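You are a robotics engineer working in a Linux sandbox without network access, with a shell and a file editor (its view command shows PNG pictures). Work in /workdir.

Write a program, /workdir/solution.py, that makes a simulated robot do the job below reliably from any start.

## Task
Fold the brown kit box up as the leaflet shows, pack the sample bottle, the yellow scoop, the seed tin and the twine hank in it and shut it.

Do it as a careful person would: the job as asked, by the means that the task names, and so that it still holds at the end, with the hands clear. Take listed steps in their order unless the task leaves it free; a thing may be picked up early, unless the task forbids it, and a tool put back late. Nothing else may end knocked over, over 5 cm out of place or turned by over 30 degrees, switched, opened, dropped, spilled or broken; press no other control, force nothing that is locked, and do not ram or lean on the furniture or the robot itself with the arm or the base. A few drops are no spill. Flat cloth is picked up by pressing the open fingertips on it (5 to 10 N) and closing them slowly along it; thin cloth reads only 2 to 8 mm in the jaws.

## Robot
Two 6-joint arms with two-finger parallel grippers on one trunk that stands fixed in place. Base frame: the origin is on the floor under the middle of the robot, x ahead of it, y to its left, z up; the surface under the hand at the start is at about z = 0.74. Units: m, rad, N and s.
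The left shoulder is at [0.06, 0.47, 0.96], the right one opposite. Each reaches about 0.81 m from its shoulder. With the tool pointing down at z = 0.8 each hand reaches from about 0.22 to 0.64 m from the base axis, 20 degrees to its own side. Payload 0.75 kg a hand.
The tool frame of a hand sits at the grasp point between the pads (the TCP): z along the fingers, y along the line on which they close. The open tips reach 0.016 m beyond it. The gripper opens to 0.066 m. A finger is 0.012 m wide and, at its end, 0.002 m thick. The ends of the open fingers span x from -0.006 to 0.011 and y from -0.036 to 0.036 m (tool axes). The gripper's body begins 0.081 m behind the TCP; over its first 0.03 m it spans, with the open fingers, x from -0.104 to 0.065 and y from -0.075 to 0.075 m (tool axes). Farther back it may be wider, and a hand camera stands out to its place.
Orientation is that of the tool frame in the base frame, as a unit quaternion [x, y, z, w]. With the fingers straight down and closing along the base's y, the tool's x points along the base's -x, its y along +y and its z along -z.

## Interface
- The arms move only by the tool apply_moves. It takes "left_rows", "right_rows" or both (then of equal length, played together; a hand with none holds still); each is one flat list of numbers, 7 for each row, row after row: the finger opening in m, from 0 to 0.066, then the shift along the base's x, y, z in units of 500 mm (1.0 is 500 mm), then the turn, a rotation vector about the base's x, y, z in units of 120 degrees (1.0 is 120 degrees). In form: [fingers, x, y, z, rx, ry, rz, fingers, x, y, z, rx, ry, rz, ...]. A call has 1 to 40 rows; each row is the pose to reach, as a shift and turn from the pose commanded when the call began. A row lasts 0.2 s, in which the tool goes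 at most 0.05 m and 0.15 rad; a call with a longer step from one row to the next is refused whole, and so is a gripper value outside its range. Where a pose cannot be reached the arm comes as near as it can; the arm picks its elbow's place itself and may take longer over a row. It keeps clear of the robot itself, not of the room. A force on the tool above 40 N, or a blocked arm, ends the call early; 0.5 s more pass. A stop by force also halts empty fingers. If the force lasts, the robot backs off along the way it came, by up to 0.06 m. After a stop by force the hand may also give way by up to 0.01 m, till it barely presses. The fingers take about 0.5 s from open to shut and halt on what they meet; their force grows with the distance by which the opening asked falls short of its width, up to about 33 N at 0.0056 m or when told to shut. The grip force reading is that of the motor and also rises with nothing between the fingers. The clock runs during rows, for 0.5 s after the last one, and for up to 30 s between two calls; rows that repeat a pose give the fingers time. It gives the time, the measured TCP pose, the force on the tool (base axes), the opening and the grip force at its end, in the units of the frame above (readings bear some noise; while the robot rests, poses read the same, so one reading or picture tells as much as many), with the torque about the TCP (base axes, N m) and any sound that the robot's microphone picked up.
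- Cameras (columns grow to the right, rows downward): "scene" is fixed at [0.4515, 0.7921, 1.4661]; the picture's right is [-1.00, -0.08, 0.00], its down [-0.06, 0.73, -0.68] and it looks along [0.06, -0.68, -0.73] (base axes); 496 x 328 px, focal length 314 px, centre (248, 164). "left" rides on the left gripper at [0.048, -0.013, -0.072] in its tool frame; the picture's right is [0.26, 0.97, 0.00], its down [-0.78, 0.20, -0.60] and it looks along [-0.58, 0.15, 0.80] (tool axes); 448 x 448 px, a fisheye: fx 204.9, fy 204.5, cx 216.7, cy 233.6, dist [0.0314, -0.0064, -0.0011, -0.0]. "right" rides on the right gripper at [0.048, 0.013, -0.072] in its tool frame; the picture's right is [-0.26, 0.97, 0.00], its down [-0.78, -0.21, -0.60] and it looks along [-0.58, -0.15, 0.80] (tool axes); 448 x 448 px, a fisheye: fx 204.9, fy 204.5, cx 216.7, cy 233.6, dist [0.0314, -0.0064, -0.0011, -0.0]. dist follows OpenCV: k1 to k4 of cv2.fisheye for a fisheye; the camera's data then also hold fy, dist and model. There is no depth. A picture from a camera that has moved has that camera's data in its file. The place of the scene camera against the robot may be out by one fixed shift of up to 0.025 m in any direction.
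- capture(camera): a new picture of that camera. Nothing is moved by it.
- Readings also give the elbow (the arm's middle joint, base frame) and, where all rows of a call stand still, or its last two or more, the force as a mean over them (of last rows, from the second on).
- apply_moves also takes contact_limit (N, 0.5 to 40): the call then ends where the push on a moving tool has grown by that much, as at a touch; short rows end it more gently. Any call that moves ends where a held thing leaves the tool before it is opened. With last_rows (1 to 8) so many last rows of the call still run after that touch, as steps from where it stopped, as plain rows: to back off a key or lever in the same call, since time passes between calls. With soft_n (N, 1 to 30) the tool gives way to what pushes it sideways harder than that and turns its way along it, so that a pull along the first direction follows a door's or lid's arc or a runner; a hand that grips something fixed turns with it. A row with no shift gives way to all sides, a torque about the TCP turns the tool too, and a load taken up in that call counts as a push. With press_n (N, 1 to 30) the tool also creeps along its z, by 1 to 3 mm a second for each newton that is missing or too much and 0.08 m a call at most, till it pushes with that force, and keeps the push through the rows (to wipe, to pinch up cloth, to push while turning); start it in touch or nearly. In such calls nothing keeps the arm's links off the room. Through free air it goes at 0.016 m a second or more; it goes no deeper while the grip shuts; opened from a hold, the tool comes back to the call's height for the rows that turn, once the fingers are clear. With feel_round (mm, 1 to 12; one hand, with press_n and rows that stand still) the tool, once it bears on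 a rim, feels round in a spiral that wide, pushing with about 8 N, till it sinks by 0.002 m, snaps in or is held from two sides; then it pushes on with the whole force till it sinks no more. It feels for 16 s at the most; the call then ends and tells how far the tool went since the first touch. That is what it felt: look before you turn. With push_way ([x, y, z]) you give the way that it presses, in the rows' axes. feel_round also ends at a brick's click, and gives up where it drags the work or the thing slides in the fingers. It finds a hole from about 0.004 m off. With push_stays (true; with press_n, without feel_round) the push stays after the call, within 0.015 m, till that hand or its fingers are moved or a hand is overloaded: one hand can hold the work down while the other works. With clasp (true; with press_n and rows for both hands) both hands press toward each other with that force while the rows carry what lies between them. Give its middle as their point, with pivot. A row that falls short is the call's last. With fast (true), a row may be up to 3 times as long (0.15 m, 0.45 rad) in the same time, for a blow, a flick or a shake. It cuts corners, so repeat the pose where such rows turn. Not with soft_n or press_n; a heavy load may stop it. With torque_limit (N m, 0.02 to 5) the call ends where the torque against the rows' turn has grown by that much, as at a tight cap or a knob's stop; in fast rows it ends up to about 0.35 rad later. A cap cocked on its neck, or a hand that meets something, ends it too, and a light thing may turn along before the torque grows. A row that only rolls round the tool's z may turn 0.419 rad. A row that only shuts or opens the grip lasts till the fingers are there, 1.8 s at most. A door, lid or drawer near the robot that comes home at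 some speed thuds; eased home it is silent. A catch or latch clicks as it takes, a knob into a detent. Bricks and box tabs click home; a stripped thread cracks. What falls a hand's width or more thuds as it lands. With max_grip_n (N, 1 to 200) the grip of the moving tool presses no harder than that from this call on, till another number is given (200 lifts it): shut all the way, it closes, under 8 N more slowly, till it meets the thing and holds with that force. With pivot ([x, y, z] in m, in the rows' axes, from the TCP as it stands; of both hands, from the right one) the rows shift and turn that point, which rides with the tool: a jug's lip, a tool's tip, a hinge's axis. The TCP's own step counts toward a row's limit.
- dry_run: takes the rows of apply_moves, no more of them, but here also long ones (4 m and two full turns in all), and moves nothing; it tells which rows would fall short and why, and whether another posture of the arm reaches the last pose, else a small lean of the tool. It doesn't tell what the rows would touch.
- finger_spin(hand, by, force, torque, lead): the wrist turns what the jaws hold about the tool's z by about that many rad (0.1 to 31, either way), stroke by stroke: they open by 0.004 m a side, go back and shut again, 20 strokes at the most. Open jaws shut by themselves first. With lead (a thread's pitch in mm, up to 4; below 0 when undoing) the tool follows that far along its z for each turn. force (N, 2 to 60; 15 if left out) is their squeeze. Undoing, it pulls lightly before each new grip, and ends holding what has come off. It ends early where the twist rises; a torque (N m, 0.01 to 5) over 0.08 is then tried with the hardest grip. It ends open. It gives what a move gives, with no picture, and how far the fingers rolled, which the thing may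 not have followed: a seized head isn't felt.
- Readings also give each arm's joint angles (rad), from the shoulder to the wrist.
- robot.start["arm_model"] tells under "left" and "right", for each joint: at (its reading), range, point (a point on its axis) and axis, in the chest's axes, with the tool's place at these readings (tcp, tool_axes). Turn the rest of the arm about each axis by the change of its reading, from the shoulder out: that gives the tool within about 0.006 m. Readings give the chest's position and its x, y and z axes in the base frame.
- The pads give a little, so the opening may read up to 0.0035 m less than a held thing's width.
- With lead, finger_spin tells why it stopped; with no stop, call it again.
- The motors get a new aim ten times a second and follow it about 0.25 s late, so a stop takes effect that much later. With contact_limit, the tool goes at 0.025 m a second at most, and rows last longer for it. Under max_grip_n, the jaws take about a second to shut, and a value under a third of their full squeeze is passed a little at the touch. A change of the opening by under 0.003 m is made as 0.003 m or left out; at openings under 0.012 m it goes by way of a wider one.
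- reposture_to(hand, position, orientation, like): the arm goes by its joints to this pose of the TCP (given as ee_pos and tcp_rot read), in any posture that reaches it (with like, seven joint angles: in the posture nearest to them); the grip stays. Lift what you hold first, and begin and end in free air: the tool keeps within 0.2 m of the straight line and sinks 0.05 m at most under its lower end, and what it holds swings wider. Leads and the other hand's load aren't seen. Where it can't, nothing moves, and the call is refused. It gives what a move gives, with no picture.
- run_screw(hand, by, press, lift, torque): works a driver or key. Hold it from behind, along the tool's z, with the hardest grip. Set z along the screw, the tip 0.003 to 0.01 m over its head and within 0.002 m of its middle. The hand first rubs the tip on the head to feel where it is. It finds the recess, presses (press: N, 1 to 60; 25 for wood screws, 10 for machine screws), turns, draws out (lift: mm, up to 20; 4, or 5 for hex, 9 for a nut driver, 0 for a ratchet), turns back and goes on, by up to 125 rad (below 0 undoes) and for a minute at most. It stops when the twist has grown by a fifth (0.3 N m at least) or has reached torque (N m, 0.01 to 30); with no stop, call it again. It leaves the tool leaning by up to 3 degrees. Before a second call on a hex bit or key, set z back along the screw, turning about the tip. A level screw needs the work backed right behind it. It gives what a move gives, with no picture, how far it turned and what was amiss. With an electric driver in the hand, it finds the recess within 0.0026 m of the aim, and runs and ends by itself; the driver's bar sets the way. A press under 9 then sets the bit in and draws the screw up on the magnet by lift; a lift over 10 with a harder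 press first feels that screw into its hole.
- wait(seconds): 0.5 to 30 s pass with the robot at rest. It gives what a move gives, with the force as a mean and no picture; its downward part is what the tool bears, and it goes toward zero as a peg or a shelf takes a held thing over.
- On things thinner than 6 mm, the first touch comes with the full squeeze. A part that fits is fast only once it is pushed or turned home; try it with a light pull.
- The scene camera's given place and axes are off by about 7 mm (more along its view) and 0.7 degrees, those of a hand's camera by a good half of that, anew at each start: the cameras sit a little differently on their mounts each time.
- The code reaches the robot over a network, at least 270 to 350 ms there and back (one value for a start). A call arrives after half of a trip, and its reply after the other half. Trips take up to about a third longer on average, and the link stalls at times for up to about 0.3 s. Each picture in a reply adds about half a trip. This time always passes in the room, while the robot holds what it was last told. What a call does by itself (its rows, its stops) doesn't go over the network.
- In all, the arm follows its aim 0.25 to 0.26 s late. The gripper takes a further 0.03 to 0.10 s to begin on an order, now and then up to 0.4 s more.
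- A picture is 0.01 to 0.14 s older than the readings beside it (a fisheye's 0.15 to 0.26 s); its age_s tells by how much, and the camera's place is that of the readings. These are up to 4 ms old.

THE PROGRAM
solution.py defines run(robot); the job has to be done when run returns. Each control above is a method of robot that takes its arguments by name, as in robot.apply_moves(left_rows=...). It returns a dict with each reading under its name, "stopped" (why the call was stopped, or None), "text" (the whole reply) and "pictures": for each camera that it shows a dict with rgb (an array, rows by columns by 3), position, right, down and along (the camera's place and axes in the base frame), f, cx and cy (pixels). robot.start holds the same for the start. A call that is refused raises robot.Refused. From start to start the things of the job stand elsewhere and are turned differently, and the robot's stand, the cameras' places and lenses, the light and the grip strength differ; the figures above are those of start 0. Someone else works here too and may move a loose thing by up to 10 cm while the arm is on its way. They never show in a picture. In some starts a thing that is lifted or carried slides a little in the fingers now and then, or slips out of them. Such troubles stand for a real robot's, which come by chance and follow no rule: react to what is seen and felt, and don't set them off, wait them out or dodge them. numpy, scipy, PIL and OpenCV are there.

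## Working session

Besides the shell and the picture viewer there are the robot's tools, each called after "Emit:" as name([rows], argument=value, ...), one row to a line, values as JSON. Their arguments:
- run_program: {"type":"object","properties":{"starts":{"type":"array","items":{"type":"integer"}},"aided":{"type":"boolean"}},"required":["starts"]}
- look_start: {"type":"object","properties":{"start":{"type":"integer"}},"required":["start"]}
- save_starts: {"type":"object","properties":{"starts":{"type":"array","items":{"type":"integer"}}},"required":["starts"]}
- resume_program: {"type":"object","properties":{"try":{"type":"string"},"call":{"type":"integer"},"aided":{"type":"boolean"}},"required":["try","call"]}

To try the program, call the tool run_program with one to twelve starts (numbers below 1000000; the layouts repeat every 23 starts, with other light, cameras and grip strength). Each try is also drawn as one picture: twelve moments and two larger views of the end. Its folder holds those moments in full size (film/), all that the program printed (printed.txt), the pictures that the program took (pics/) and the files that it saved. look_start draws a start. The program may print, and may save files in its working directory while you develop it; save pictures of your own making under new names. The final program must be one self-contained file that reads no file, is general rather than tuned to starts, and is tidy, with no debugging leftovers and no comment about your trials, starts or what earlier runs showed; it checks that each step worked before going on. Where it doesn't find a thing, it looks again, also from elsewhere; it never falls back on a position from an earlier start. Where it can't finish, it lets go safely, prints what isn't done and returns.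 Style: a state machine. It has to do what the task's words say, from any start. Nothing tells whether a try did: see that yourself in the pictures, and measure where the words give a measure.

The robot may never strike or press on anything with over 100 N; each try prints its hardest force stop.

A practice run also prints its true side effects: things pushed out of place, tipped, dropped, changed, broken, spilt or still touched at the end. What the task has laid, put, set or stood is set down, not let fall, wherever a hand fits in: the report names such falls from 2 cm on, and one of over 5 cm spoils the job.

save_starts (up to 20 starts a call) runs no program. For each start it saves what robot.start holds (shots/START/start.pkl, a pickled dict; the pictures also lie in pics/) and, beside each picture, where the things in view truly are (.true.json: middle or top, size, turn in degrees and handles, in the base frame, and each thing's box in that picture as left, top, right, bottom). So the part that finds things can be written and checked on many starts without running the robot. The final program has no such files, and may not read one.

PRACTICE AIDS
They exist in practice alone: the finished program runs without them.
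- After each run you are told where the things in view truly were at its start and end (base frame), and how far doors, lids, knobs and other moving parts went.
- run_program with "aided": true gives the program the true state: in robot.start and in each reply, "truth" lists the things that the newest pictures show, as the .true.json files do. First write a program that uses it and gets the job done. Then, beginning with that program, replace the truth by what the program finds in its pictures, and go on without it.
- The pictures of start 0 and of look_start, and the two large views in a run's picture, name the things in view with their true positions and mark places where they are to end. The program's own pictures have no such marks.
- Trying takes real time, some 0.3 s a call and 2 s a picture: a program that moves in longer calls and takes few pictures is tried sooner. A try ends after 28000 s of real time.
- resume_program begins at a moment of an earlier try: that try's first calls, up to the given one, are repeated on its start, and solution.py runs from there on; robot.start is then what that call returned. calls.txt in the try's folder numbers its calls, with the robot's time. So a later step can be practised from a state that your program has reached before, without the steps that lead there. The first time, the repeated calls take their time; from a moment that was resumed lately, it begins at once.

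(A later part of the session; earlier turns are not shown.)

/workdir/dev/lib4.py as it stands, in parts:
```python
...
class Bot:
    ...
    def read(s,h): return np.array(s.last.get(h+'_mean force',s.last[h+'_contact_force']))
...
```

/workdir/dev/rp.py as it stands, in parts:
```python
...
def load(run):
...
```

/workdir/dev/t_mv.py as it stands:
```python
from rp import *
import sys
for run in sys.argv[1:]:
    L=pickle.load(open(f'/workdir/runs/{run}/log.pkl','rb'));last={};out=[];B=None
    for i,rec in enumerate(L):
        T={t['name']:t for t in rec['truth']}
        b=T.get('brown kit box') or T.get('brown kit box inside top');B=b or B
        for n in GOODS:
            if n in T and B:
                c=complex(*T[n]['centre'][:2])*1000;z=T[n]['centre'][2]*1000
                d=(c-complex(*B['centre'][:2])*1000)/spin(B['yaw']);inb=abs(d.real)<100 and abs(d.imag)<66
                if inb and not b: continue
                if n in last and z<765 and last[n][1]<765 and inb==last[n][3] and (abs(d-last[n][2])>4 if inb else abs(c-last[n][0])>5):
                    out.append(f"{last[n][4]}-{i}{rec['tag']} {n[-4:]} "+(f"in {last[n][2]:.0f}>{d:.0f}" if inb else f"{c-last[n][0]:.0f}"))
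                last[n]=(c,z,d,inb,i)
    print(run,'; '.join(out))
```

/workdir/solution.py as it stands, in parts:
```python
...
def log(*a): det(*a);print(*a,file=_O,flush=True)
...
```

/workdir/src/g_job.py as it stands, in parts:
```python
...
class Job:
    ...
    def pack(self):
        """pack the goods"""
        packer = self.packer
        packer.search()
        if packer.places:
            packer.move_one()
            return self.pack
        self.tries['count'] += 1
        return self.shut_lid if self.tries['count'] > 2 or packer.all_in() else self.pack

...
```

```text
truly, parts that move: brown kit box right front ear turns from 90 (shut) to 0 (open) degrees: 0 at the start, -77.7 to 157.2 on the way, 89.5 at the end; brown kit box front wall turns from 90 (shut) to 0 (open) degrees: -0 at the start, -0 to 90.6 on the way, 89.3 at the end; brown kit box wall top turns from 90 (shut) to 0 (open) degrees: -0 at the start, -0 to 110.8 on the way, 94.3 at the end; brown kit box inner wall turns from 90 (shut) to 0 (open) degrees: -0 at the start, -0.2 to 108.8 on the way, 84.8 at the end; brown kit box right side turns from 90 (shut) to 0 (open) degrees: 0 at the start, 0 to 160.6 on the way, 89.7 at the end; brown kit box left front ear turns from 90 (shut) to 0 (open) degrees: -0 at the start, -31.8 to 161.2 on the way, 89.5 at the end; brown kit box left side turns from 90 (shut) to 0 (open) degrees: 0 at the start, 0 to 150.6 on the way, 89.7 at the end; brown kit box back wall turns from 90 (shut) to 0 (open) degrees: -0 at the start, -2.2 to 90.6 on the way, 87 at the end

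start 73: the program ran to its end; ended at 1002 s after 469 calls; force stops 1, the hardest at 46 N; side effects: none; picture: runs/082_start73/film.png
truly, at the start (base frame, m): brown kit box middle [0.412, 0.322, 0.741], turned -33.0 degrees; sample bottle middle [0.368, -0.015, 0.759], turned 13.0 degrees; brown kit box inside top [0.412, 0.323, 0.743], turned -33.0 degrees; yellow scoop middle [0.472, 0.009, 0.759], turned 13.0 degrees; seed tin middle [0.379, -0.1, 0.759], turned 13.0 degrees; twine hank middle [0.486, -0.075, 0.759], turned 13.0 degrees; brown kit box right side middle [0.515, 0.255, 0.741], turned to 0.0 degrees (shut 90.0, open 0.0); brown kit box front wall middle [0.364, 0.248, 0.741], turned to -0.0 degrees (shut 90.0, open 0.0); brown kit box back wall middle [0.459, 0.396, 0.741], turned to -0.0 degrees (shut 90.0, open 0.0); brown kit box wall top middle [0.35, 0.227, 0.741], turned to -0.0 degrees (shut 90.0, open 0.0); brown kit box right front ear middle [0.466, 0.18, 0.741], turned to -0.0 degrees (shut 90.0, open 0.0); brown kit box right back ear middle [0.562, 0.329, 0.741], turned to 0.0 degrees (shut 90.0, open 0.0); brown kit box inner wall middle [0.337, 0.206, 0.741], turned to -0.0 degrees (shut 90.0, open 0.0); brown kit box left side middle [0.308, 0.389, 0.741], turned to 0.0 degrees (shut 90.0, open 0.0); brown kit box lid middle [0.504, 0.466, 0.741], turned to -0.0 degrees (shut 90.0, open 0.0); brown kit box left front ear middle [0.259, 0.312, 0.741], turned to -0.0 degrees (shut 90.0, open 0.0)
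truly, at the end (base frame, m): brown kit box middle [0.368, 0.18, 0.741], turned -15.0 degrees; brown kit box inside top [0.369, 0.182, 0.743], turned -15.0 degrees; brown kit box left back ear middle [0.311, 0.262, 0.763], turned to 89.3 degrees (shut 90.0, open 0.0); brown kit box back wall middle [0.386, 0.245, 0.763], turned to 87.2 degrees (shut 90.0, open 0.0); brown kit box lid middle [0.37, 0.187, 0.782], turned to 95.3 degrees (shut 90.0, open 0.0); brown kit box left lid wing middle [0.276, 0.211, 0.766], turned to 87.5 degrees (shut 90.0, open 0.0); brown kit box left side middle [0.27, 0.207, 0.763], turned to 89.8 degrees (shut 90.0, open 0.0); brown kit box wall top middle [0.352, 0.119, 0.784], turned to 94.9 degrees (shut 90.0, open 0.0); brown kit box left front ear middle [0.28, 0.138, 0.763], turned to 89.5 degrees (shut 90.0, open 0.0); brown kit box lid flap middle [0.354, 0.127, 0.762], turned to 84.2 degrees (shut 90.0, open 0.0); brown kit box inner wall middle [0.353, 0.123, 0.763], turned to 84.1 degrees (shut 90.0, open 0.0); brown kit box front wall middle [0.351, 0.116, 0.763], turned to 89.3 degrees (shut 90.0, open 0.0); brown kit box right side middle [0.466, 0.154, 0.763], turned to 90.6 degrees (shut 90.0, open 0.0); goods board middle [0.424, -0.049, 0.748], turned 13.0 degrees; red tray middle [0.614, -0.44, 0.752], turned -90.0 degrees; lock ring middle [0.604, -0.63, 0.899], turned -90.0 degrees
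truly, parts that move: brown kit box right side turns from 90 (shut) to 0 (open) degrees: 0 at the start, 0 to 160.8 on the way, 90.6 at the end; brown kit box front wall turns from 90 (shut) to 0 (open) degrees: -0 at the start, -0.1 to 90.4 on the way, 89.3 at the end; brown kit box back wall turns from 90 (shut) to 0 (open) degrees: -0 at the start, -1.7 to 90.6 on the way, 87.2 at the end; brown kit box wall top turns from 90 (shut) to 0 (open) degrees: -0 at the start, -0 to 109.5 on the way, 94.9 at the end; brown kit box right front ear turns from 90 (shut) to 0 (open) degrees: -0 at the start, -78.3 to 159.9 on the way, 89.6 at the end; brown kit box right back ear turns from 90 (shut) to 0 (open) degrees: 0 at the start, -78.3 to 157.3 on the way, 89 at the end; brown kit box inner wall turns from 90 (shut) to 0 (open) degrees: -0 at the start, -0.1 to 109.1 on the way, 84.1 at the end; brown kit box left side turns from 90 (shut) to 0 (open) degrees: 0 at the start, 0 to 160.6 on the way, 89.8 at the end

start 74: the program ran to its end; ended at 1130 s after 499 calls; force stops 2, the hardest at 54 N; side effects: none; picture: runs/082_start74/film.png
truly, at the start (base frame, m): brown kit box middle [0.387, 0.262, 0.741], turned -141.0 degrees; sample bottle middle [0.439, -0.101, 0.759], turned -7.0 degrees; brown kit box inside top [0.388, 0.261, 0.743], turned -141.0 degrees; yellow scoop middle [0.545, -0.114, 0.759], turned -7.0 degrees; seed tin middle [0.421, -0.185, 0.759], turned -7.0 degrees; twine hank middle [0.53, -0.198, 0.759], turned -7.0 degrees; goods board middle [0.48, -0.152, 0.748], turned -7.0 degrees; brown kit box right side middle [0.292, 0.184, 0.741], turned to 0.0 degrees (shut 90.0, open 0.0); brown kit box back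 wall middle [0.443, 0.194, 0.741], turned to -0.0 degrees (shut 90.0, open 0.0); brown kit box right back ear middle [0.348, 0.116, 0.741], turned to 0.0 degrees (shut 90.0, open 0.0); brown kit box front wall middle [0.331, 0.33, 0.741], turned to -0.0 degrees (shut 90.0, open 0.0); brown kit box right front ear middle [0.235, 0.254, 0.741], turned to -0.0 degrees (shut 90.0, open 0.0); brown kit box wall top middle [0.316, 0.349, 0.741], turned to -0.0 degrees (shut 90.0, open 0.0); brown kit box lid middle [0.496, 0.129, 0.741], turned to -0.0 degrees (shut 90.0, open 0.0); brown kit box right lid wing middle [0.41, 0.056, 0.741], turned to 0.0 degrees (shut 90.0, open 0.0); brown kit box inner wall middle [0.3, 0.368, 0.741], turned to -0.0 degrees (shut 90.0, open 0.0)
truly, at the end (base frame, m): brown kit box middle [0.382, 0.174, 0.742], turned -15.0 degrees; brown kit box inside top [0.382, 0.175, 0.743], turned -15.0 degrees; brown kit box left back ear middle [0.324, 0.255, 0.763], turned to 89.3 degrees (shut 90.0, open 0.0); brown kit box back wall middle [0.4, 0.239, 0.763], turned to 87.2 degrees (shut 90.0, open 0.0); brown kit box lid middle [0.384, 0.18, 0.782], turned to 94.7 degrees (shut 90.0, open 0.0); brown kit box left lid wing middle [0.289, 0.204, 0.766], turned to 89.3 degrees (shut 90.0, open 0.0); brown kit box left side middle [0.284, 0.201, 0.763], turned to 89.8 degrees (shut 90.0, open 0.0); brown kit box wall top middle [0.365, 0.112, 0.784], turned to 95.0 degrees (shut 90.0, open 0.0); brown kit box left front ear middle [0.293, 0.132, 0.763], turned to 89.5 degrees (shut 90.0, open 0.0); brown kit box lid flap middle [0.367, 0.12, 0.763], turned to 84.8 degrees (shut 90.0, open 0.0); brown kit box inner wall middle [0.366, 0.116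, 0.763], turned to 84.1 degrees (shut 90.0, open 0.0); brown kit box front wall middle [0.364, 0.109, 0.763], turned to 89.4 degrees (shut 90.0, open 0.0); brown kit box right lid wing middle [0.477, 0.152, 0.766], turned to 88.8 degrees (shut 90.0, open 0.0); brown kit box right side middle [0.479, 0.147, 0.763], turned to 90.5 degrees (shut 90.0, open 0.0); goods board middle [0.48, -0.152, 0.748], turned -7.0 degrees; red tray middle [0.614, -0.39, 0.752], turned -90.0 degrees
truly, parts that move: brown kit box right side turns from 90 (shut) to 0 (open) degrees: 0 at the start, 0 to 162.1 on the way, 90.5 at the end; brown kit box back wall turns from 90 (shut) to 0 (open) degrees: -0 at the start, -1.8 to 90.6 on the way, 87.2 at the end; brown kit box right back ear turns from 90 (shut) to 0 (open) degrees: 0 at the start, -78.9 to 157.4 on the way, 85.9 at the end; brown kit box front wall turns from 90 (shut) to 0 (open) degrees: -0 at the start, -0 to 90.6 on the way, 89.4 at the end; brown kit box right front ear turns from 90 (shut) to 0 (open) degrees: -0 at the start, -78.9 to 158.5 on the way, 89.6 at the end; brown kit box wall top turns from 90 (shut) to 0 (open) degrees: -0 at the start, -0 to 131.1 on the way, 95 at the end; brown kit box lid turns from 90 (shut) to 0 (open) degrees: -0 at the start, -0.8 to 94.7 on the way, 94.7 at the end; brown kit box right lid wing turns from 90 (shut) to 0 (open) degrees: 0 at the start, 0 to 166.7 on the way, 88.8 at the end

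start 75: the program ran to its end; ended at 1098 s after 511 calls; force stops 1, the hardest at 45 N; side effects: none; picture: runs/082_start75/film.png
truly, at the start (base frame, m): brown kit box middle [0.433, 0.146, 0.741], turned 20.0 degrees; sample bottle middle [0.425, -0.279, 0.759], turned 86.0 degrees; brown kit box inside top [0.432, 0.148, 0.743], turned 20.0 degrees; yellow scoop middle [0.432, -0.173, 0.759], turned 86.0 degrees; seed tin middle [0.51, -0.293, 0.759], turned 86.0 degrees; twine hank middle [0.517, -0.183, 0.759], turned 86.0 degrees; goods board middle [0.473, -0.236, 0.748], turned 86.0 degrees; brown kit box left side middle [0.317, 0.105, 0.741], turned to 0.0 degrees (shut 90.0, open 0.0); brown kit box left front ear middle [0.347, 0.02, 0.741], turned to -0.0 degrees (shut 90.0, open 0.0); brown kit box left back ear middle [0.288, 0.188, 0.741], turned to 0.0 degrees (shut 90.0, open 0.0); brown kit box front wall middle [0.462, 0.063, 0.741], turned to -0.0 degrees (shut 90.0, open 0.0); brown kit box wall top middle [0.471, 0.04, 0.741], turned to -0.0 degrees (shut 90.0, open 0.0); brown kit box back wall middle [0.403, 0.23, 0.741], turned to -0.0 degrees (shut 90.0, open 0.0); brown kit box inner wall middle [0.479, 0.017, 0.741], turned to -0.0 degrees (shut 90.0, open 0.0); brown kit box left lid wing middle [0.268, 0.272, 0.741], turned to 0.0 degrees (shut 90.0, open 0.0); brown kit box lid middle [0.375, 0.308, 0.741], turned to -0.0 degrees (shut 90.0, open 0.0)
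truly, at the end (base frame, m): brown kit box middle [0.37, 0.175, 0.741], turned -15.0 degrees; brown kit box inside top [0.371, 0.177, 0.743], turned -15.0 degrees; brown kit box left back ear middle [0.312, 0.256, 0.763], turned to 89.3 degrees (shut 90.0, open 0.0); brown kit box back wall middle [0.387, 0.24, 0.763], turned to 87.2 degrees (shut 90.0, open 0.0); brown kit box lid middle [0.372, 0.182, 0.782], turned to 94.7 degrees (shut 90.0, open 0.0); brown kit box left lid wing middle [0.277, 0.205, 0.766], turned to 87.5 degrees (shut 90.0, open 0.0); brown kit box left side middle [0.272, 0.201, 0.763], turned to 89.6 degrees (shut 90.0, open 0.0); brown kit box wall top middle [0.354, 0.114, 0.784], turned to 93.7 degrees (shut 90.0, open 0.0); brown kit box left front ear middle [0.282, 0.133, 0.763], turned to 89.5 degrees (shut 90.0, open 0.0); goods board middle [0.473, -0.236, 0.748], turned 86.0 degrees; brown kit box lid flap middle [0.356, 0.122, 0.763], turned to 84.8 degrees (shut 90.0, open 0.0); brown kit box inner wall middle [0.355, 0.117, 0.763], turned to 85.4 degrees (shut 90.0, open 0.0); brown kit box front wall middle [0.353, 0.11, 0.763], turned to 89.3 degrees (shut 90.0, open 0.0); brown kit box right side middle [0.469, 0.149, 0.763], turned to 89.6 degrees (shut 90.0, open 0.0); red tray middle [0.614, -0.49, 0.752], turned -90.0 degrees
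truly, parts that move: brown kit box left side turns from 90 (shut) to 0 (open) degrees: 0 at the start, 0 to 148.8 on the way, 89.6 at the end; brown kit box left front ear turns from 90 (shut) to 0 (open) degrees: -0 at the start, -32 to 159.4 on the way, 89.5 at the end; brown kit box left back ear turns from 90 (shut) to 0 (open) degrees: 0 at the start, -32.4 to 155.8 on the way, 89.3 at the end; brown kit box front wall turns from 90 (shut) to 0 (open) degrees: -0 at the start, -0.1 to 91.6 on the way, 89.3 at the end; brown kit box wall top turns from 90 (shut) to 0 (open) degrees: -0 at the start, -0 to 101.4 on the way, 93.7 at the end; brown kit box back wall turns from 90 (shut) to 0 (open) degrees: -0 at the start, -0.8 to 90.5 on the way, 87.2 at the end; brown kit box inner wall turns from 90 (shut) to 0 (open) degrees: -0 at the start, -0.1 to 108.9 on the way, 85.4 at the end; brown kit box left lid wing turns from 90 (shut) to 0 (open) degrees: 0 at the start, 0 to 165.4 on the way, 87.5 at the end

start 76: the program ran to its end; ended at 1137 s after 513 calls; force stops 2, the hardest at 48 N; side effects: none; picture: runs/082_start76/film.png
truly, at the start (base frame, m): brown kit box middle [0.306, 0.214, 0.741], turned 30.0 degrees; sample bottle middle [0.478, -0.252, 0.759], turned -177.0 degrees; brown kit box inside top [0.305, 0.215, 0.743], turned 30.0 degrees; yellow scoop middle [0.371, -0.257, 0.759], turned -177.0 degrees; seed tin middle [0.482, -0.166, 0.759], turned -177.0 degrees; twine hank middle [0.372, -0.172, 0.759], turned -177.0 degrees; brown kit box left front ear middle [0.246, 0.074, 0.741], turned to -0.0 degrees (shut 90.0, open 0.0); brown kit box wall top middle [0.363, 0.116, 0.741], turned to -0.0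 degrees (shut 90.0, open 0.0); brown kit box front wall middle [0.351, 0.138, 0.741], turned to -0.0 degrees (shut 90.0, open 0.0); brown kit box inner wall middle [0.376, 0.095, 0.741], turned to -0.0 degrees (shut 90.0, open 0.0); brown kit box left side middle [0.2, 0.152, 0.741], turned to 0.0 degrees (shut 90.0, open 0.0); goods board middle [0.429, -0.209, 0.748], turned -177.0 degrees; brown kit box left back ear middle [0.156, 0.228, 0.741], turned to 0.0 degrees (shut 90.0, open 0.0); brown kit box right front ear middle [0.458, 0.198, 0.741], turned to -0.0 degrees (shut 90.0, open 0.0); brown kit box back wall middle [0.262, 0.29, 0.741], turned to -0.0 degrees (shut 90.0, open 0.0); brown kit box right side middle [0.413, 0.276, 0.741], turned to 0.0 degrees (shut 90.0, open 0.0)
truly, at the end (base frame, m): brown kit box middle [0.365, 0.174, 0.742], turned -19.0 degrees; brown kit box inside top [0.366, 0.175, 0.743], turned -19.0 degrees; brown kit box left back ear middle [0.313, 0.259, 0.763], turned to 89.4 degrees (shut 90.0, open 0.0); brown kit box back wall middle [0.387, 0.238, 0.763], turned to 87.2 degrees (shut 90.0, open 0.0); brown kit box lid middle [0.368, 0.181, 0.782], turned to 95.4 degrees (shut 90.0, open 0.0); brown kit box left lid wing middle [0.274, 0.21, 0.766], turned to 87.5 degrees (shut 90.0, open 0.0); brown kit box left side middle [0.269, 0.207, 0.763], turned to 90.1 degrees (shut 90.0, open 0.0); brown kit box wall top middle [0.345, 0.114, 0.784], turned to 95.0 degrees (shut 90.0, open 0.0); goods board middle [0.429, -0.208, 0.748], turned -177.0 degrees; brown kit box left front ear middle [0.274, 0.138, 0.763], turned to 89.5 degrees (shut 90.0, open 0.0); brown kit box lid flap middle [0.348, 0.122, 0.762], turned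 to 84.1 degrees (shut 90.0, open 0.0); brown kit box inner wall middle [0.346, 0.117, 0.763], turned to 84.0 degrees (shut 90.0, open 0.0); brown kit box front wall middle [0.344, 0.111, 0.763], turned to 89.3 degrees (shut 90.0, open 0.0); brown kit box right side middle [0.461, 0.141, 0.763], turned to 91.0 degrees (shut 90.0, open 0.0); red tray middle [0.564, -0.49, 0.752], turned -90.0 degrees; lock ring middle [0.554, -0.68, 0.899], turned -90.0 degrees
truly, parts that move: brown kit box left front ear turns from 90 (shut) to 0 (open) degrees: -0 at the start, -78.9 to 160 on the way, 89.5 at the end; brown kit box wall top turns from 90 (shut) to 0 (open) degrees: -0 at the start, -0 to 115.2 on the way, 95 at the end; brown kit box front wall turns from 90 (shut) to 0 (open) degrees: -0 at the start, -0 to 90.6 on the way, 89.3 at the end; brown kit box inner wall turns from 90 (shut) to 0 (open) degrees: -0 at the start, -0.1 to 109.3 on the way, 84 at the end; brown kit box left side turns from 90 (shut) to 0 (open) degrees: 0 at the start, 0 to 161.3 on the way, 90.1 at the end; brown kit box left back ear turns from 90 (shut) to 0 (open) degrees: 0 at the start, -78.9 to 159.5 on the way, 89.4 at the end; brown kit box right front ear turns from 90 (shut) to 0 (open) degrees: -0 at the start, -38.4 to 160 on the way, 89.6 at the end; brown kit box back wall turns from 90 (shut) to 0 (open) degrees: -0 at the start, -2.6 to 90.6 on the way, 87.2 at the end

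start 77: the program ran to its end; ended at 1119 s after 508 calls; force stops 0; side effects: none; picture: runs/082_start77/film.png
truly, at the start (base frame, m): brown kit box middle [0.485, 0.174, 0.741], turned -22.0 degrees; sample bottle middle [0.558, -0.218, 0.759], turned -115.0 degrees; brown kit box inside top [0.485, 0.176, 0.743], turned -22.0 degrees; yellow scoop middle [0.513, -0.314, 0.759], turned -115.0 degrees; seed tin middle [0.484, -0.174, 0.759], turned -115.0 degrees; twine hank middle [0.438, -0.274, 0.759], turned -115.0 degrees; goods board middle [0.498, -0.241, 0.748], turned -115.0 degrees; brown kit box left front ear middle [0.337, 0.136, 0.741], turned to -0.0 degrees (shut 90.0, open 0.0); brown kit box inner wall middle [0.434, 0.046, 0.741], turned to -0.0 degrees (shut 90.0, open 0.0); brown kit box wall top middle [0.443, 0.069, 0.741], turned to -0.0 degrees (shut 90.0, open 0.0); brown kit box front wall middle [0.452, 0.092, 0.741], turned to -0.0 degrees (shut 90.0, open 0.0); brown kit box left side middle [0.37, 0.22, 0.741], turned to 0.0 degrees (shut 90.0, open 0.0); brown kit box left back ear middle [0.403, 0.301, 0.741], turned to 0.0 degrees (shut 90.0, open 0.0); red tray middle [0.664, -0.54, 0.752], turned -90.0 degrees; brown kit box right front ear middle [0.566, 0.044, 0.741], turned to -0.0 degrees (shut 90.0, open 0.0)
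truly, at the end (base frame, m): brown kit box middle [0.371, 0.172, 0.741], turned -16.0 degrees; brown kit box inside top [0.372, 0.173, 0.743], turned -16.0 degrees; brown kit box left back ear middle [0.315, 0.254, 0.763], turned to 89.3 degrees (shut 90.0, open 0.0); brown kit box back wall middle [0.39, 0.237, 0.763], turned to 87.1 degrees (shut 90.0, open 0.0); brown kit box lid middle [0.373, 0.179, 0.783], turned to 93.9 degrees (shut 90.0, open 0.0); brown kit box left lid wing middle [0.279, 0.203, 0.767], turned to 87.7 degrees (shut 90.0, open 0.0); brown kit box left side middle [0.274, 0.2, 0.763], turned to 90.0 degrees (shut 90.0, open 0.0); brown kit box wall top middle [0.354, 0.111, 0.785], turned to 85.7 degrees (shut 90.0, open 0.0); brown kit box left front ear middle [0.282, 0.131, 0.763], turned to 89.5 degrees (shut 90.0, open 0.0); brown kit box lid flap middle [0.356, 0.119, 0.765], turned to 85.7 degrees (shut 90.0, open 0.0); brown kit box inner wall middle [0.355, 0.114, 0.764], turned to 93.3 degrees (shut 90.0, open 0.0); goods board middle [0.498, -0.241, 0.748], turned -115.0 degrees; brown kit box front wall middle [0.353, 0.107, 0.763], turned to 89.3 degrees (shut 90.0, open 0.0); brown kit box right side middle [0.469, 0.144, 0.763], turned to 90.6 degrees (shut 90.0, open 0.0)
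truly, parts that move: brown kit box left front ear turns from 90 (shut) to 0 (open) degrees: -0 at the start, -43.9 to 159.7 on the way, 89.5 at the end; brown kit box inner wall turns from 90 (shut) to 0 (open) degrees: -0 at the start, -0.1 to 108.5 on the way, 93.3 at the end; brown kit box wall top turns from 90 (shut) to 0 (open) degrees: -0 at the start, -0 to 112.7 on the way, 85.7 at the end; brown kit box front wall turns from 90 (shut) to 0 (open) degrees: -0 at the start, -0 to 90.6 on the way, 89.3 at the end; brown kit box left side turns from 90 (shut) to 0 (open) degrees: 0 at the start, 0 to 153.8 on the way, 90 at the end; brown kit box left back ear turns from 90 (shut) to 0 (open) degrees: 0 at the start, -44.3 to 155 on the way, 89.3 at the end; brown kit box right front ear turns from 90 (shut) to 0 (open) degrees: -0 at the start, -66.5 to 158.8 on the way, 89.6 at the end; brown kit box back wall turns from 90 (shut) to 0 (open) degrees: -0 at the start, -1.5 to 90.6 on the way, 87.1 at the end

start 78: the program ran to its end; ended at 1081 s after 485 calls; force stops 1, the hardest at 46 N; side effects: none; picture: runs/082_start78/film.png
truly, at the start (base frame, m): brown kit box middle [0.445, 0.305, 0.741], turned -176.0 degrees; sample bottle middle [0.399, -0.105, 0.759], turned -109.0 degrees; brown kit box inside top [0.445, 0.303, 0.743], turned -176.0 degrees; yellow scoop middle [0.364, -0.206, 0.759], turned -109.0 degrees; seed tin middle [0.322, -0.069, 0.759], turned -109.0 degrees; twine hank middle [0.286, -0.173, 0.759], turned -109.0 degrees; brown kit box right back ear middle [0.329, 0.208, 0.741], turned to 0.0 degrees (shut 90.0, open 0.0); goods board middle [0.342, -0.134, 0.748], turned -109.0 degrees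; brown kit box right lid wing middle [0.345, 0.123, 0.741], turned to 0.0 degrees (shut 90.0, open 0.0); brown kit box right side middle [0.322, 0.296, 0.741], turned to 0.0 degrees (shut 90.0, open 0.0); brown kit box back wall middle [0.452, 0.217, 0.741], turned to -0.0 degrees (shut 90.0, open 0.0); brown kit box lid middle [0.458, 0.134, 0.741], turned to -0.0 degrees (shut 90.0, open 0.0); brown kit box lid flap middle [0.463, 0.055, 0.741], turned to 0.0 degrees (shut 90.0, open 0.0); brown kit box right front ear middle [0.316, 0.386, 0.741], turned to -0.0 degrees (shut 90.0, open 0.0); brown kit box left lid wing middle [0.57, 0.139, 0.741], turned to 0.0 degrees (shut 90.0, open 0.0); brown kit box front wall middle [0.439, 0.393, 0.741], turned to -0.0 degrees (shut 90.0, open 0.0)
truly, at the end (base frame, m): brown kit box middle [0.373, 0.168, 0.741], turned -17.0 degrees; brown kit box inside top [0.373, 0.17, 0.743], turned -17.0 degrees; brown kit box left back ear middle [0.317, 0.251, 0.763], turned to 89.3 degrees (shut 90.0, open 0.0); brown kit box back wall middle [0.392, 0.233, 0.763], turned to 87.1 degrees (shut 90.0, open 0.0); brown kit box lid middle [0.375, 0.175, 0.784], turned to 93.7 degrees (shut 90.0, open 0.0); brown kit box left lid wing middle [0.281, 0.201, 0.768], turned to 87.5 degrees (shut 90.0, open 0.0); brown kit box left side middle [0.275, 0.198, 0.763], turned to 89.6 degrees (shut 90.0, open 0.0); brown kit box wall top middle [0.354, 0.107, 0.785], turned to 83.7 degrees (shut 90.0, open 0.0); brown kit box left front ear middle [0.283, 0.129, 0.763], turned to 89.5 degrees (shut 90.0, open 0.0); brown kit box lid flap middle [0.357, 0.115, 0.765], turned to 85.8 degrees (shut 90.0, open 0.0); brown kit box inner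 wall middle [0.355, 0.111, 0.764], turned to 95.3 degrees (shut 90.0, open 0.0); goods board middle [0.342, -0.134, 0.748], turned -109.0 degrees; brown kit box front wall middle [0.353, 0.104, 0.763], turned to 89.3 degrees (shut 90.0, open 0.0); brown kit box right side middle [0.47, 0.138, 0.763], turned to 90.1 degrees (shut 90.0, open 0.0); red tray middle [0.614, -0.44, 0.752], turned -90.0 degrees; dosing cup middle [0.604, -0.63, 0.925], turned -90.0 degrees
truly, parts that move: brown kit box right back ear turns from 90 (shut) to 0 (open) degrees: 0 at the start, -78.9 to 156.1 on the way, 89.3 at the end; brown kit box right lid wing turns from 90 (shut) to 0 (open) degrees: 0 at the start, 0 to 164.3 on the way, 87.6 at the end; brown kit box right side turns from 90 (shut) to 0 (open) degrees: 0 at the start, 0 to 162 on the way, 90.1 at the end; brown kit box back wall turns from 90 (shut) to 0 (open) degrees: -0 at the start, -0.8 to 90.6 on the way, 87.1 at the end; brown kit box lid turns from 90 (shut) to 0 (open) degrees: -0 at the start, -0.8 to 93.7 on the way, 93.7 at the end; brown kit box lid flap turns from 90 (shut) to 0 (open) degrees: 0 at the start, 0 to 107.5 on the way, 85.8 at the end; brown kit box right front ear turns from 90 (shut) to 0 (open) degrees: -0 at the start, -78.9 to 157.8 on the way, 89.5 at the end; brown kit box left lid wing turns from 90 (shut) to 0 (open) degrees: 0 at the start, 0 to 164.9 on the way, 87.5 at the end

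start 79: the program ran to its end; ended at 1013 s after 467 calls; force stops 4, the hardest at 53 N; side effects: none; picture: runs/082_start79/film.png
truly, at the start (base frame, m): brown kit box middle [0.365, 0.327, 0.741], turned 30.0 degrees; sample bottle middle [0.358, 0.079, 0.759], turned -1.0 degrees; brown kit box inside top [0.364, 0.328, 0.743], turned 30.0 degrees; yellow scoop middle [0.464, 0.076, 0.759], turned -1.0 degrees; seed tin middle [0.347, -0.006, 0.759], turned -1.0 degrees; twine hank middle [0.457, -0.008, 0.759], turned -1.0 degrees; brown kit box right side middle [0.471, 0.389, 0.741], turned to 0.0 degrees (shut 90.0, open 0.0); brown kit box right back ear middle [0.427, 0.465, 0.741], turned to 0.0 degrees (shut 90.0, open 0.0); goods board middle [0.403, 0.033, 0.748], turned -1.0 degrees; brown kit box back wall middle [0.32, 0.403, 0.741], turned to -0.0 degrees (shut 90.0, open 0.0); brown kit box right front ear middle [0.517, 0.311, 0.741], turned to -0.0 degrees (shut 90.0, open 0.0); brown kit box right lid wing middle [0.374, 0.534, 0.741], turned to 0.0 degrees (shut 90.0, open 0.0); brown kit box front wall middle [0.41, 0.251, 0.741], turned to -0.0 degrees (shut 90.0, open 0.0); brown kit box lid middle [0.278, 0.474, 0.741], turned to -0.0 degrees (shut 90.0, open 0.0); brown kit box wall top middle [0.423, 0.229, 0.741], turned to -0.0 degrees (shut 90.0, open 0.0); brown kit box inner wall middle [0.435, 0.208, 0.741], turned to -0.0 degrees (shut 90.0, open 0.0)
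truly, at the end (base frame, m): brown kit box inside top [0.334, 0.191, 0.743], turned -1.0 degrees; brown kit box back wall middle [0.336, 0.257, 0.763], turned to 87.1 degrees (shut 90.0, open 0.0); brown kit box lid middle [0.334, 0.196, 0.784], turned to 93.7 degrees (shut 90.0, open 0.0); brown kit box left back ear middle [0.258, 0.254, 0.763], turned to 89.3 degrees (shut 90.0, open 0.0); brown kit box left lid wing middle [0.237, 0.196, 0.768], turned to 87.5 degrees (shut 90.0, open 0.0); brown kit box left side middle [0.233, 0.191, 0.763], turned to 89.8 degrees (shut 90.0, open 0.0); brown kit box wall top middle [0.333, 0.126, 0.784], turned to 93.4 degrees (shut 90.0, open 0.0); brown kit box right side middle [0.436, 0.187, 0.763], turned to 90.5 degrees (shut 90.0, open 0.0); brown kit box lid flap middle [0.333, 0.134, 0.765], turned to 85.7 degrees (shut 90.0, open 0.0); brown kit box inner wall middle [0.333, 0.129, 0.763], turned to 85.7 degrees (shut 90.0, open 0.0); brown kit box front wall middle [0.333, 0.122, 0.763], turned to 89.3 degrees (shut 90.0, open 0.0); lock ring middle [0.604, -0.53, 0.899], turned -90.0 degrees; red tray middle [0.614, -0.34, 0.752], turned -90.0 degrees; goods board middle [0.402, 0.024, 0.748], turned -1.0 degrees; hand sprayer middle [0.604, -0.531, 0.819], turned -90.0 degrees
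truly, parts that move: brown kit box right side turns from 90 (shut) to 0 (open) degrees: 0 at the start, 0 to 161.1 on the way, 90.5 at the end; brown kit box right back ear turns from 90 (shut) to 0 (open) degrees: 0 at the start, -78.9 to 157.9 on the way, 89.4 at the end; brown kit box back wall turns from 90 (shut) to 0 (open) degrees: -0 at the start, -0.9 to 90.6 on the way, 87.1 at the end; brown kit box right front ear turns from 90 (shut) to 0 (open) degrees: -0 at the start, -78.9 to 157.8 on the way, 89.6 at the end; brown kit box right lid wing turns from 90 (shut) to 0 (open) degrees: 0 at the start, 0 to 167.7 on the way, 88.2 at the end; brown kit box front wall turns from 90 (shut) to 0 (open) degrees: -0 at the start, -0 to 90.6 on the way, 89.3 at the end; brown kit box lid turns from 90 (shut) to 0 (open) degrees: -0 at the start, -0.8 to 93.7 on the way, 93.7 at the end; brown kit box wall top turns from 90 (shut) to 0 (open) degrees: -0 at the start, -0 to 114.9 on the way, 93.4 at the end
```

```bash
cd /workdir && cp -r src src_082; for d in runs/082_*; do echo == $d; grep "TROUBLE\|RECOVER\|ABORT\|Not done\|heard.*thud\|Trace" $d/out.txt | cut -c1-150; grep ^end $d/out.txt | sed 's/.*lw=/lw=/'; cat $d/printed.txt | head -3; done; cd dev; python t_mv.py $(cd ../runs; ls -d 082*) | sed 's/move_one//g'
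```

```text
== runs/082_start70
RECOVER the yellow scoop is not where a hand can take it
lw=88 rw=87 flap=85 ttle:40,-16,12,0 coop:49,34,12,-3  tin:-50,-11,12,0 hank:-50,43,12,0
== runs/082_start71
lw=89 rfe=90 ttle:41,37,12,1 coop:43,-18,13,2  tin:-50,34,12,-1 hank:-49,-20,12,0
== runs/082_start72
lw=88 flap=87 ttle:48,35,12,-1 coop:39,-17,12,-2  tin:-46,-12,12,-2 hank:-49,43,12,-3
== runs/082_start73
lw=88 rw=88 flap=84 ttle:43,35,12,-2 coop:39,-18,12,0  tin:-46,75,12,-3 hank:-51,-17,12,-1
== runs/082_start74
lw=89 ttle:38,31,13,-1 coop:42,-17,13,-2  tin:-48,-15,12,-1 hank:-48,38,12,0
== runs/082_start75
lw=88 rfe=90 ttle:40,-14,12,0 coop:36,41,12,4  tin:-50,-12,12,-1 hank:-50,76,12,3
== runs/082_start76
lw=88 flap=84 ttle:39,35,13,0 coop:38,-16,13,3  tin:-47,35,12,0 hank:-49,-20,12,-1
== runs/082_start77
lw=88 rs=91 rbe=90 rw=88 flap=86 ttle:41,-19,12,0 coop:37,34,12,0  tin:-47,33,12,0 hank:-51,-20,12,-1
== runs/082_start78
lw=88 I=95 lfe=90 ttle:46,36,12,0 coop:41,-18,12,-2  tin:-43,35,12,-3 hank:-49,-19,12,-2
== runs/082_start79
RECOVER the yellow scoop is not in the jaws
lw=88 flap=86 ttle:41,31,12,-2 coop:39,-18,12,1  tin:-47,40,12,2 hank:-50,-15,12,-1
082_start70 107-108 hank in -49+29j>-49+39j
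082_start71 98-99  tin in -50+28j>-50+32j
082_start72 96-97 hank in -50+30j>-49+39j
082_start73 92-93  tin in -48+26j>-46+36j
082_start74 91-92 hank in -48+31j>-48+35j
082_start75 100-101 coop in 37+23j>35+35j; 107-108 hank in -47+32j>-47+39j
082_start76 109-110  tin in -48+27j>-47+32j
082_start77 96-97  tin in -48+25j>-47+31j
082_start78 97-98  tin in -46+25j>-43+33j
082_start79 85-86survey coop -16-18j; 105-106  tin in -47+29j>-48+37j
```

View /workdir/runs/082_start72/film.png

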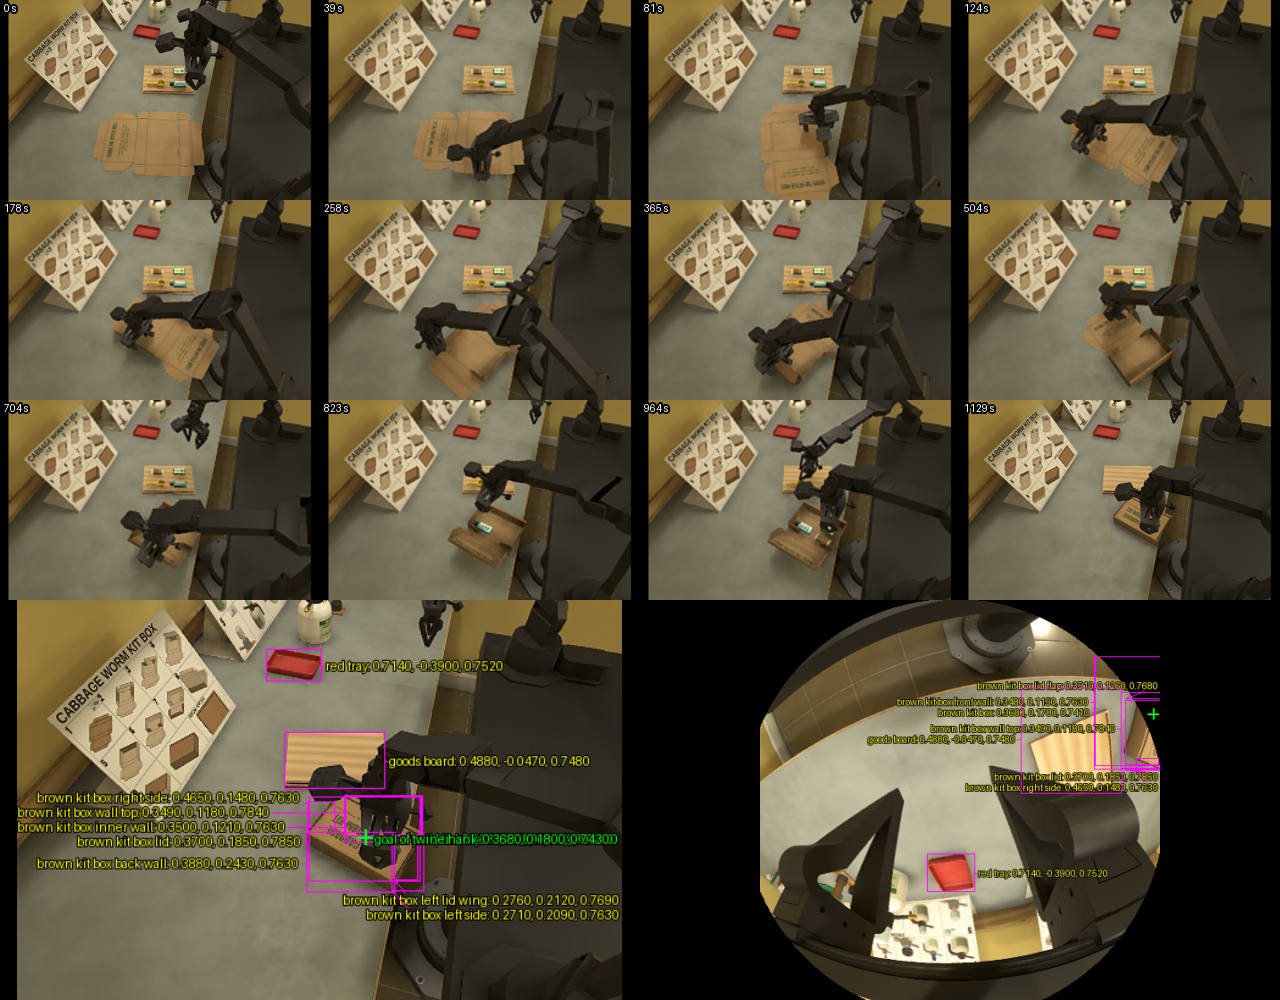

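```bash
cd /workdir && python - <<'E'
import pickle,numpy as np
for run,n in (('082_start73','seed tin'),('082_start75','twine hank')):
    L=pickle.load(open(f'runs/{run}/log.pkl','rb'));o=[]
    for i,r in list(enumerate(L))[-16:]:
        T={t['name']:t for t in r['truth']};b=T.get('brown kit box') or T.get('brown kit box inside top')
        o.append(f"{r['tag'][:6]}:"+(f"{((complex(*T[n]['centre'][:2])-complex(*b['centre'][:2]))*1000/np.exp(1j*np.radians(b['yaw']))).imag:.0f}" if b and n in T else '-')+(f"@{b['centre'][1]*1000:.0f}" if b else ''))
    print(run,*o)
E
sed -i '/^PP = {}$/d' src/a_core.py; grep -n "PP" src/*.py | head -3
cat > final.sh <<'E'
cat src/[a-g]_*.py > solution.py
E
bash final.sh; python - <<'E'
import ast,re,collections
s=open('/workdir/solution.py').read();t=ast.parse(s)
uses=collections.Counter()
for n in ast.walk(t):
    if isinstance(n,ast.Name) and isinstance(n.ctx,ast.Load): uses[n.id]+=1
    if isinstance(n,ast.Attribute) and isinstance(n.ctx,ast.Load): uses[n.attr]+=1
for n in ast.walk(t):
    if isinstance(n,(ast.FunctionDef,ast.ClassDef)) and not uses[n.name] and not n.name.startswith('__'): print('unused def',n.name)
    if isinstance(n,ast.Attribute) and isinstance(n.ctx,ast.Store) and not uses[n.attr]: print('unused attr',n.attr,n.lineno)
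    if isinstance(n,ast.alias) and not uses[n.asname or n.name]: print('unused import',n.name)
    if isinstance(n,ast.FunctionDef):
        loads={x.id for x in ast.walk(n) if isinstance(x,ast.Name) and isinstance(x.ctx,ast.Load)}
        for x in ast.walk(n):
            if isinstance(x,ast.Name) and isinstance(x.ctx,ast.Store) and x.id not in loads and x.id!='_': print('unused local',n.name,x.id)
        for a in n.args.args:
            if a.arg not in loads and a.arg!='self': print('unused arg',n.name,a.arg)
for n in t.body:
    if isinstance(n,ast.Assign):
        for x in ast.walk(n):
            if isinstance(x,ast.Name) and isinstance(x.ctx,ast.Store) and not uses[x.id]: print('unused global',x.id)
print(len(s.splitlines()),'lines; longest',max(map(len,s.splitlines())), sum(len(l)>120 for l in s.splitlines()))
E
```

```text
082_start73 all_in:36@218 _v:36@218 hold_d:36@218 push_o:36@218 push_o:36@217 land:37@216 back_u:-@216 back_u:-@216 squeez:-@210 squeez:-@202 squeez:-@199 squeez:-@188 squeez:-@187 tuck:-@186 press:-@180 _v:-@180
082_start75 all_in:39@213 _v:39@213 hold_d:39@213 push_o:38@212 push_o:39@211 land:39@212 back_u:-@212 back_u:-@212 squeez:-@206 squeez:-@197 squeez:-@191 squeez:-@183 squeez:-@181 tuck:-@178 press:-@175 _v:-@175
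unused local press_flat cut
unused global CARD
unused global SHADE
2320 lines; longest 138 37
```

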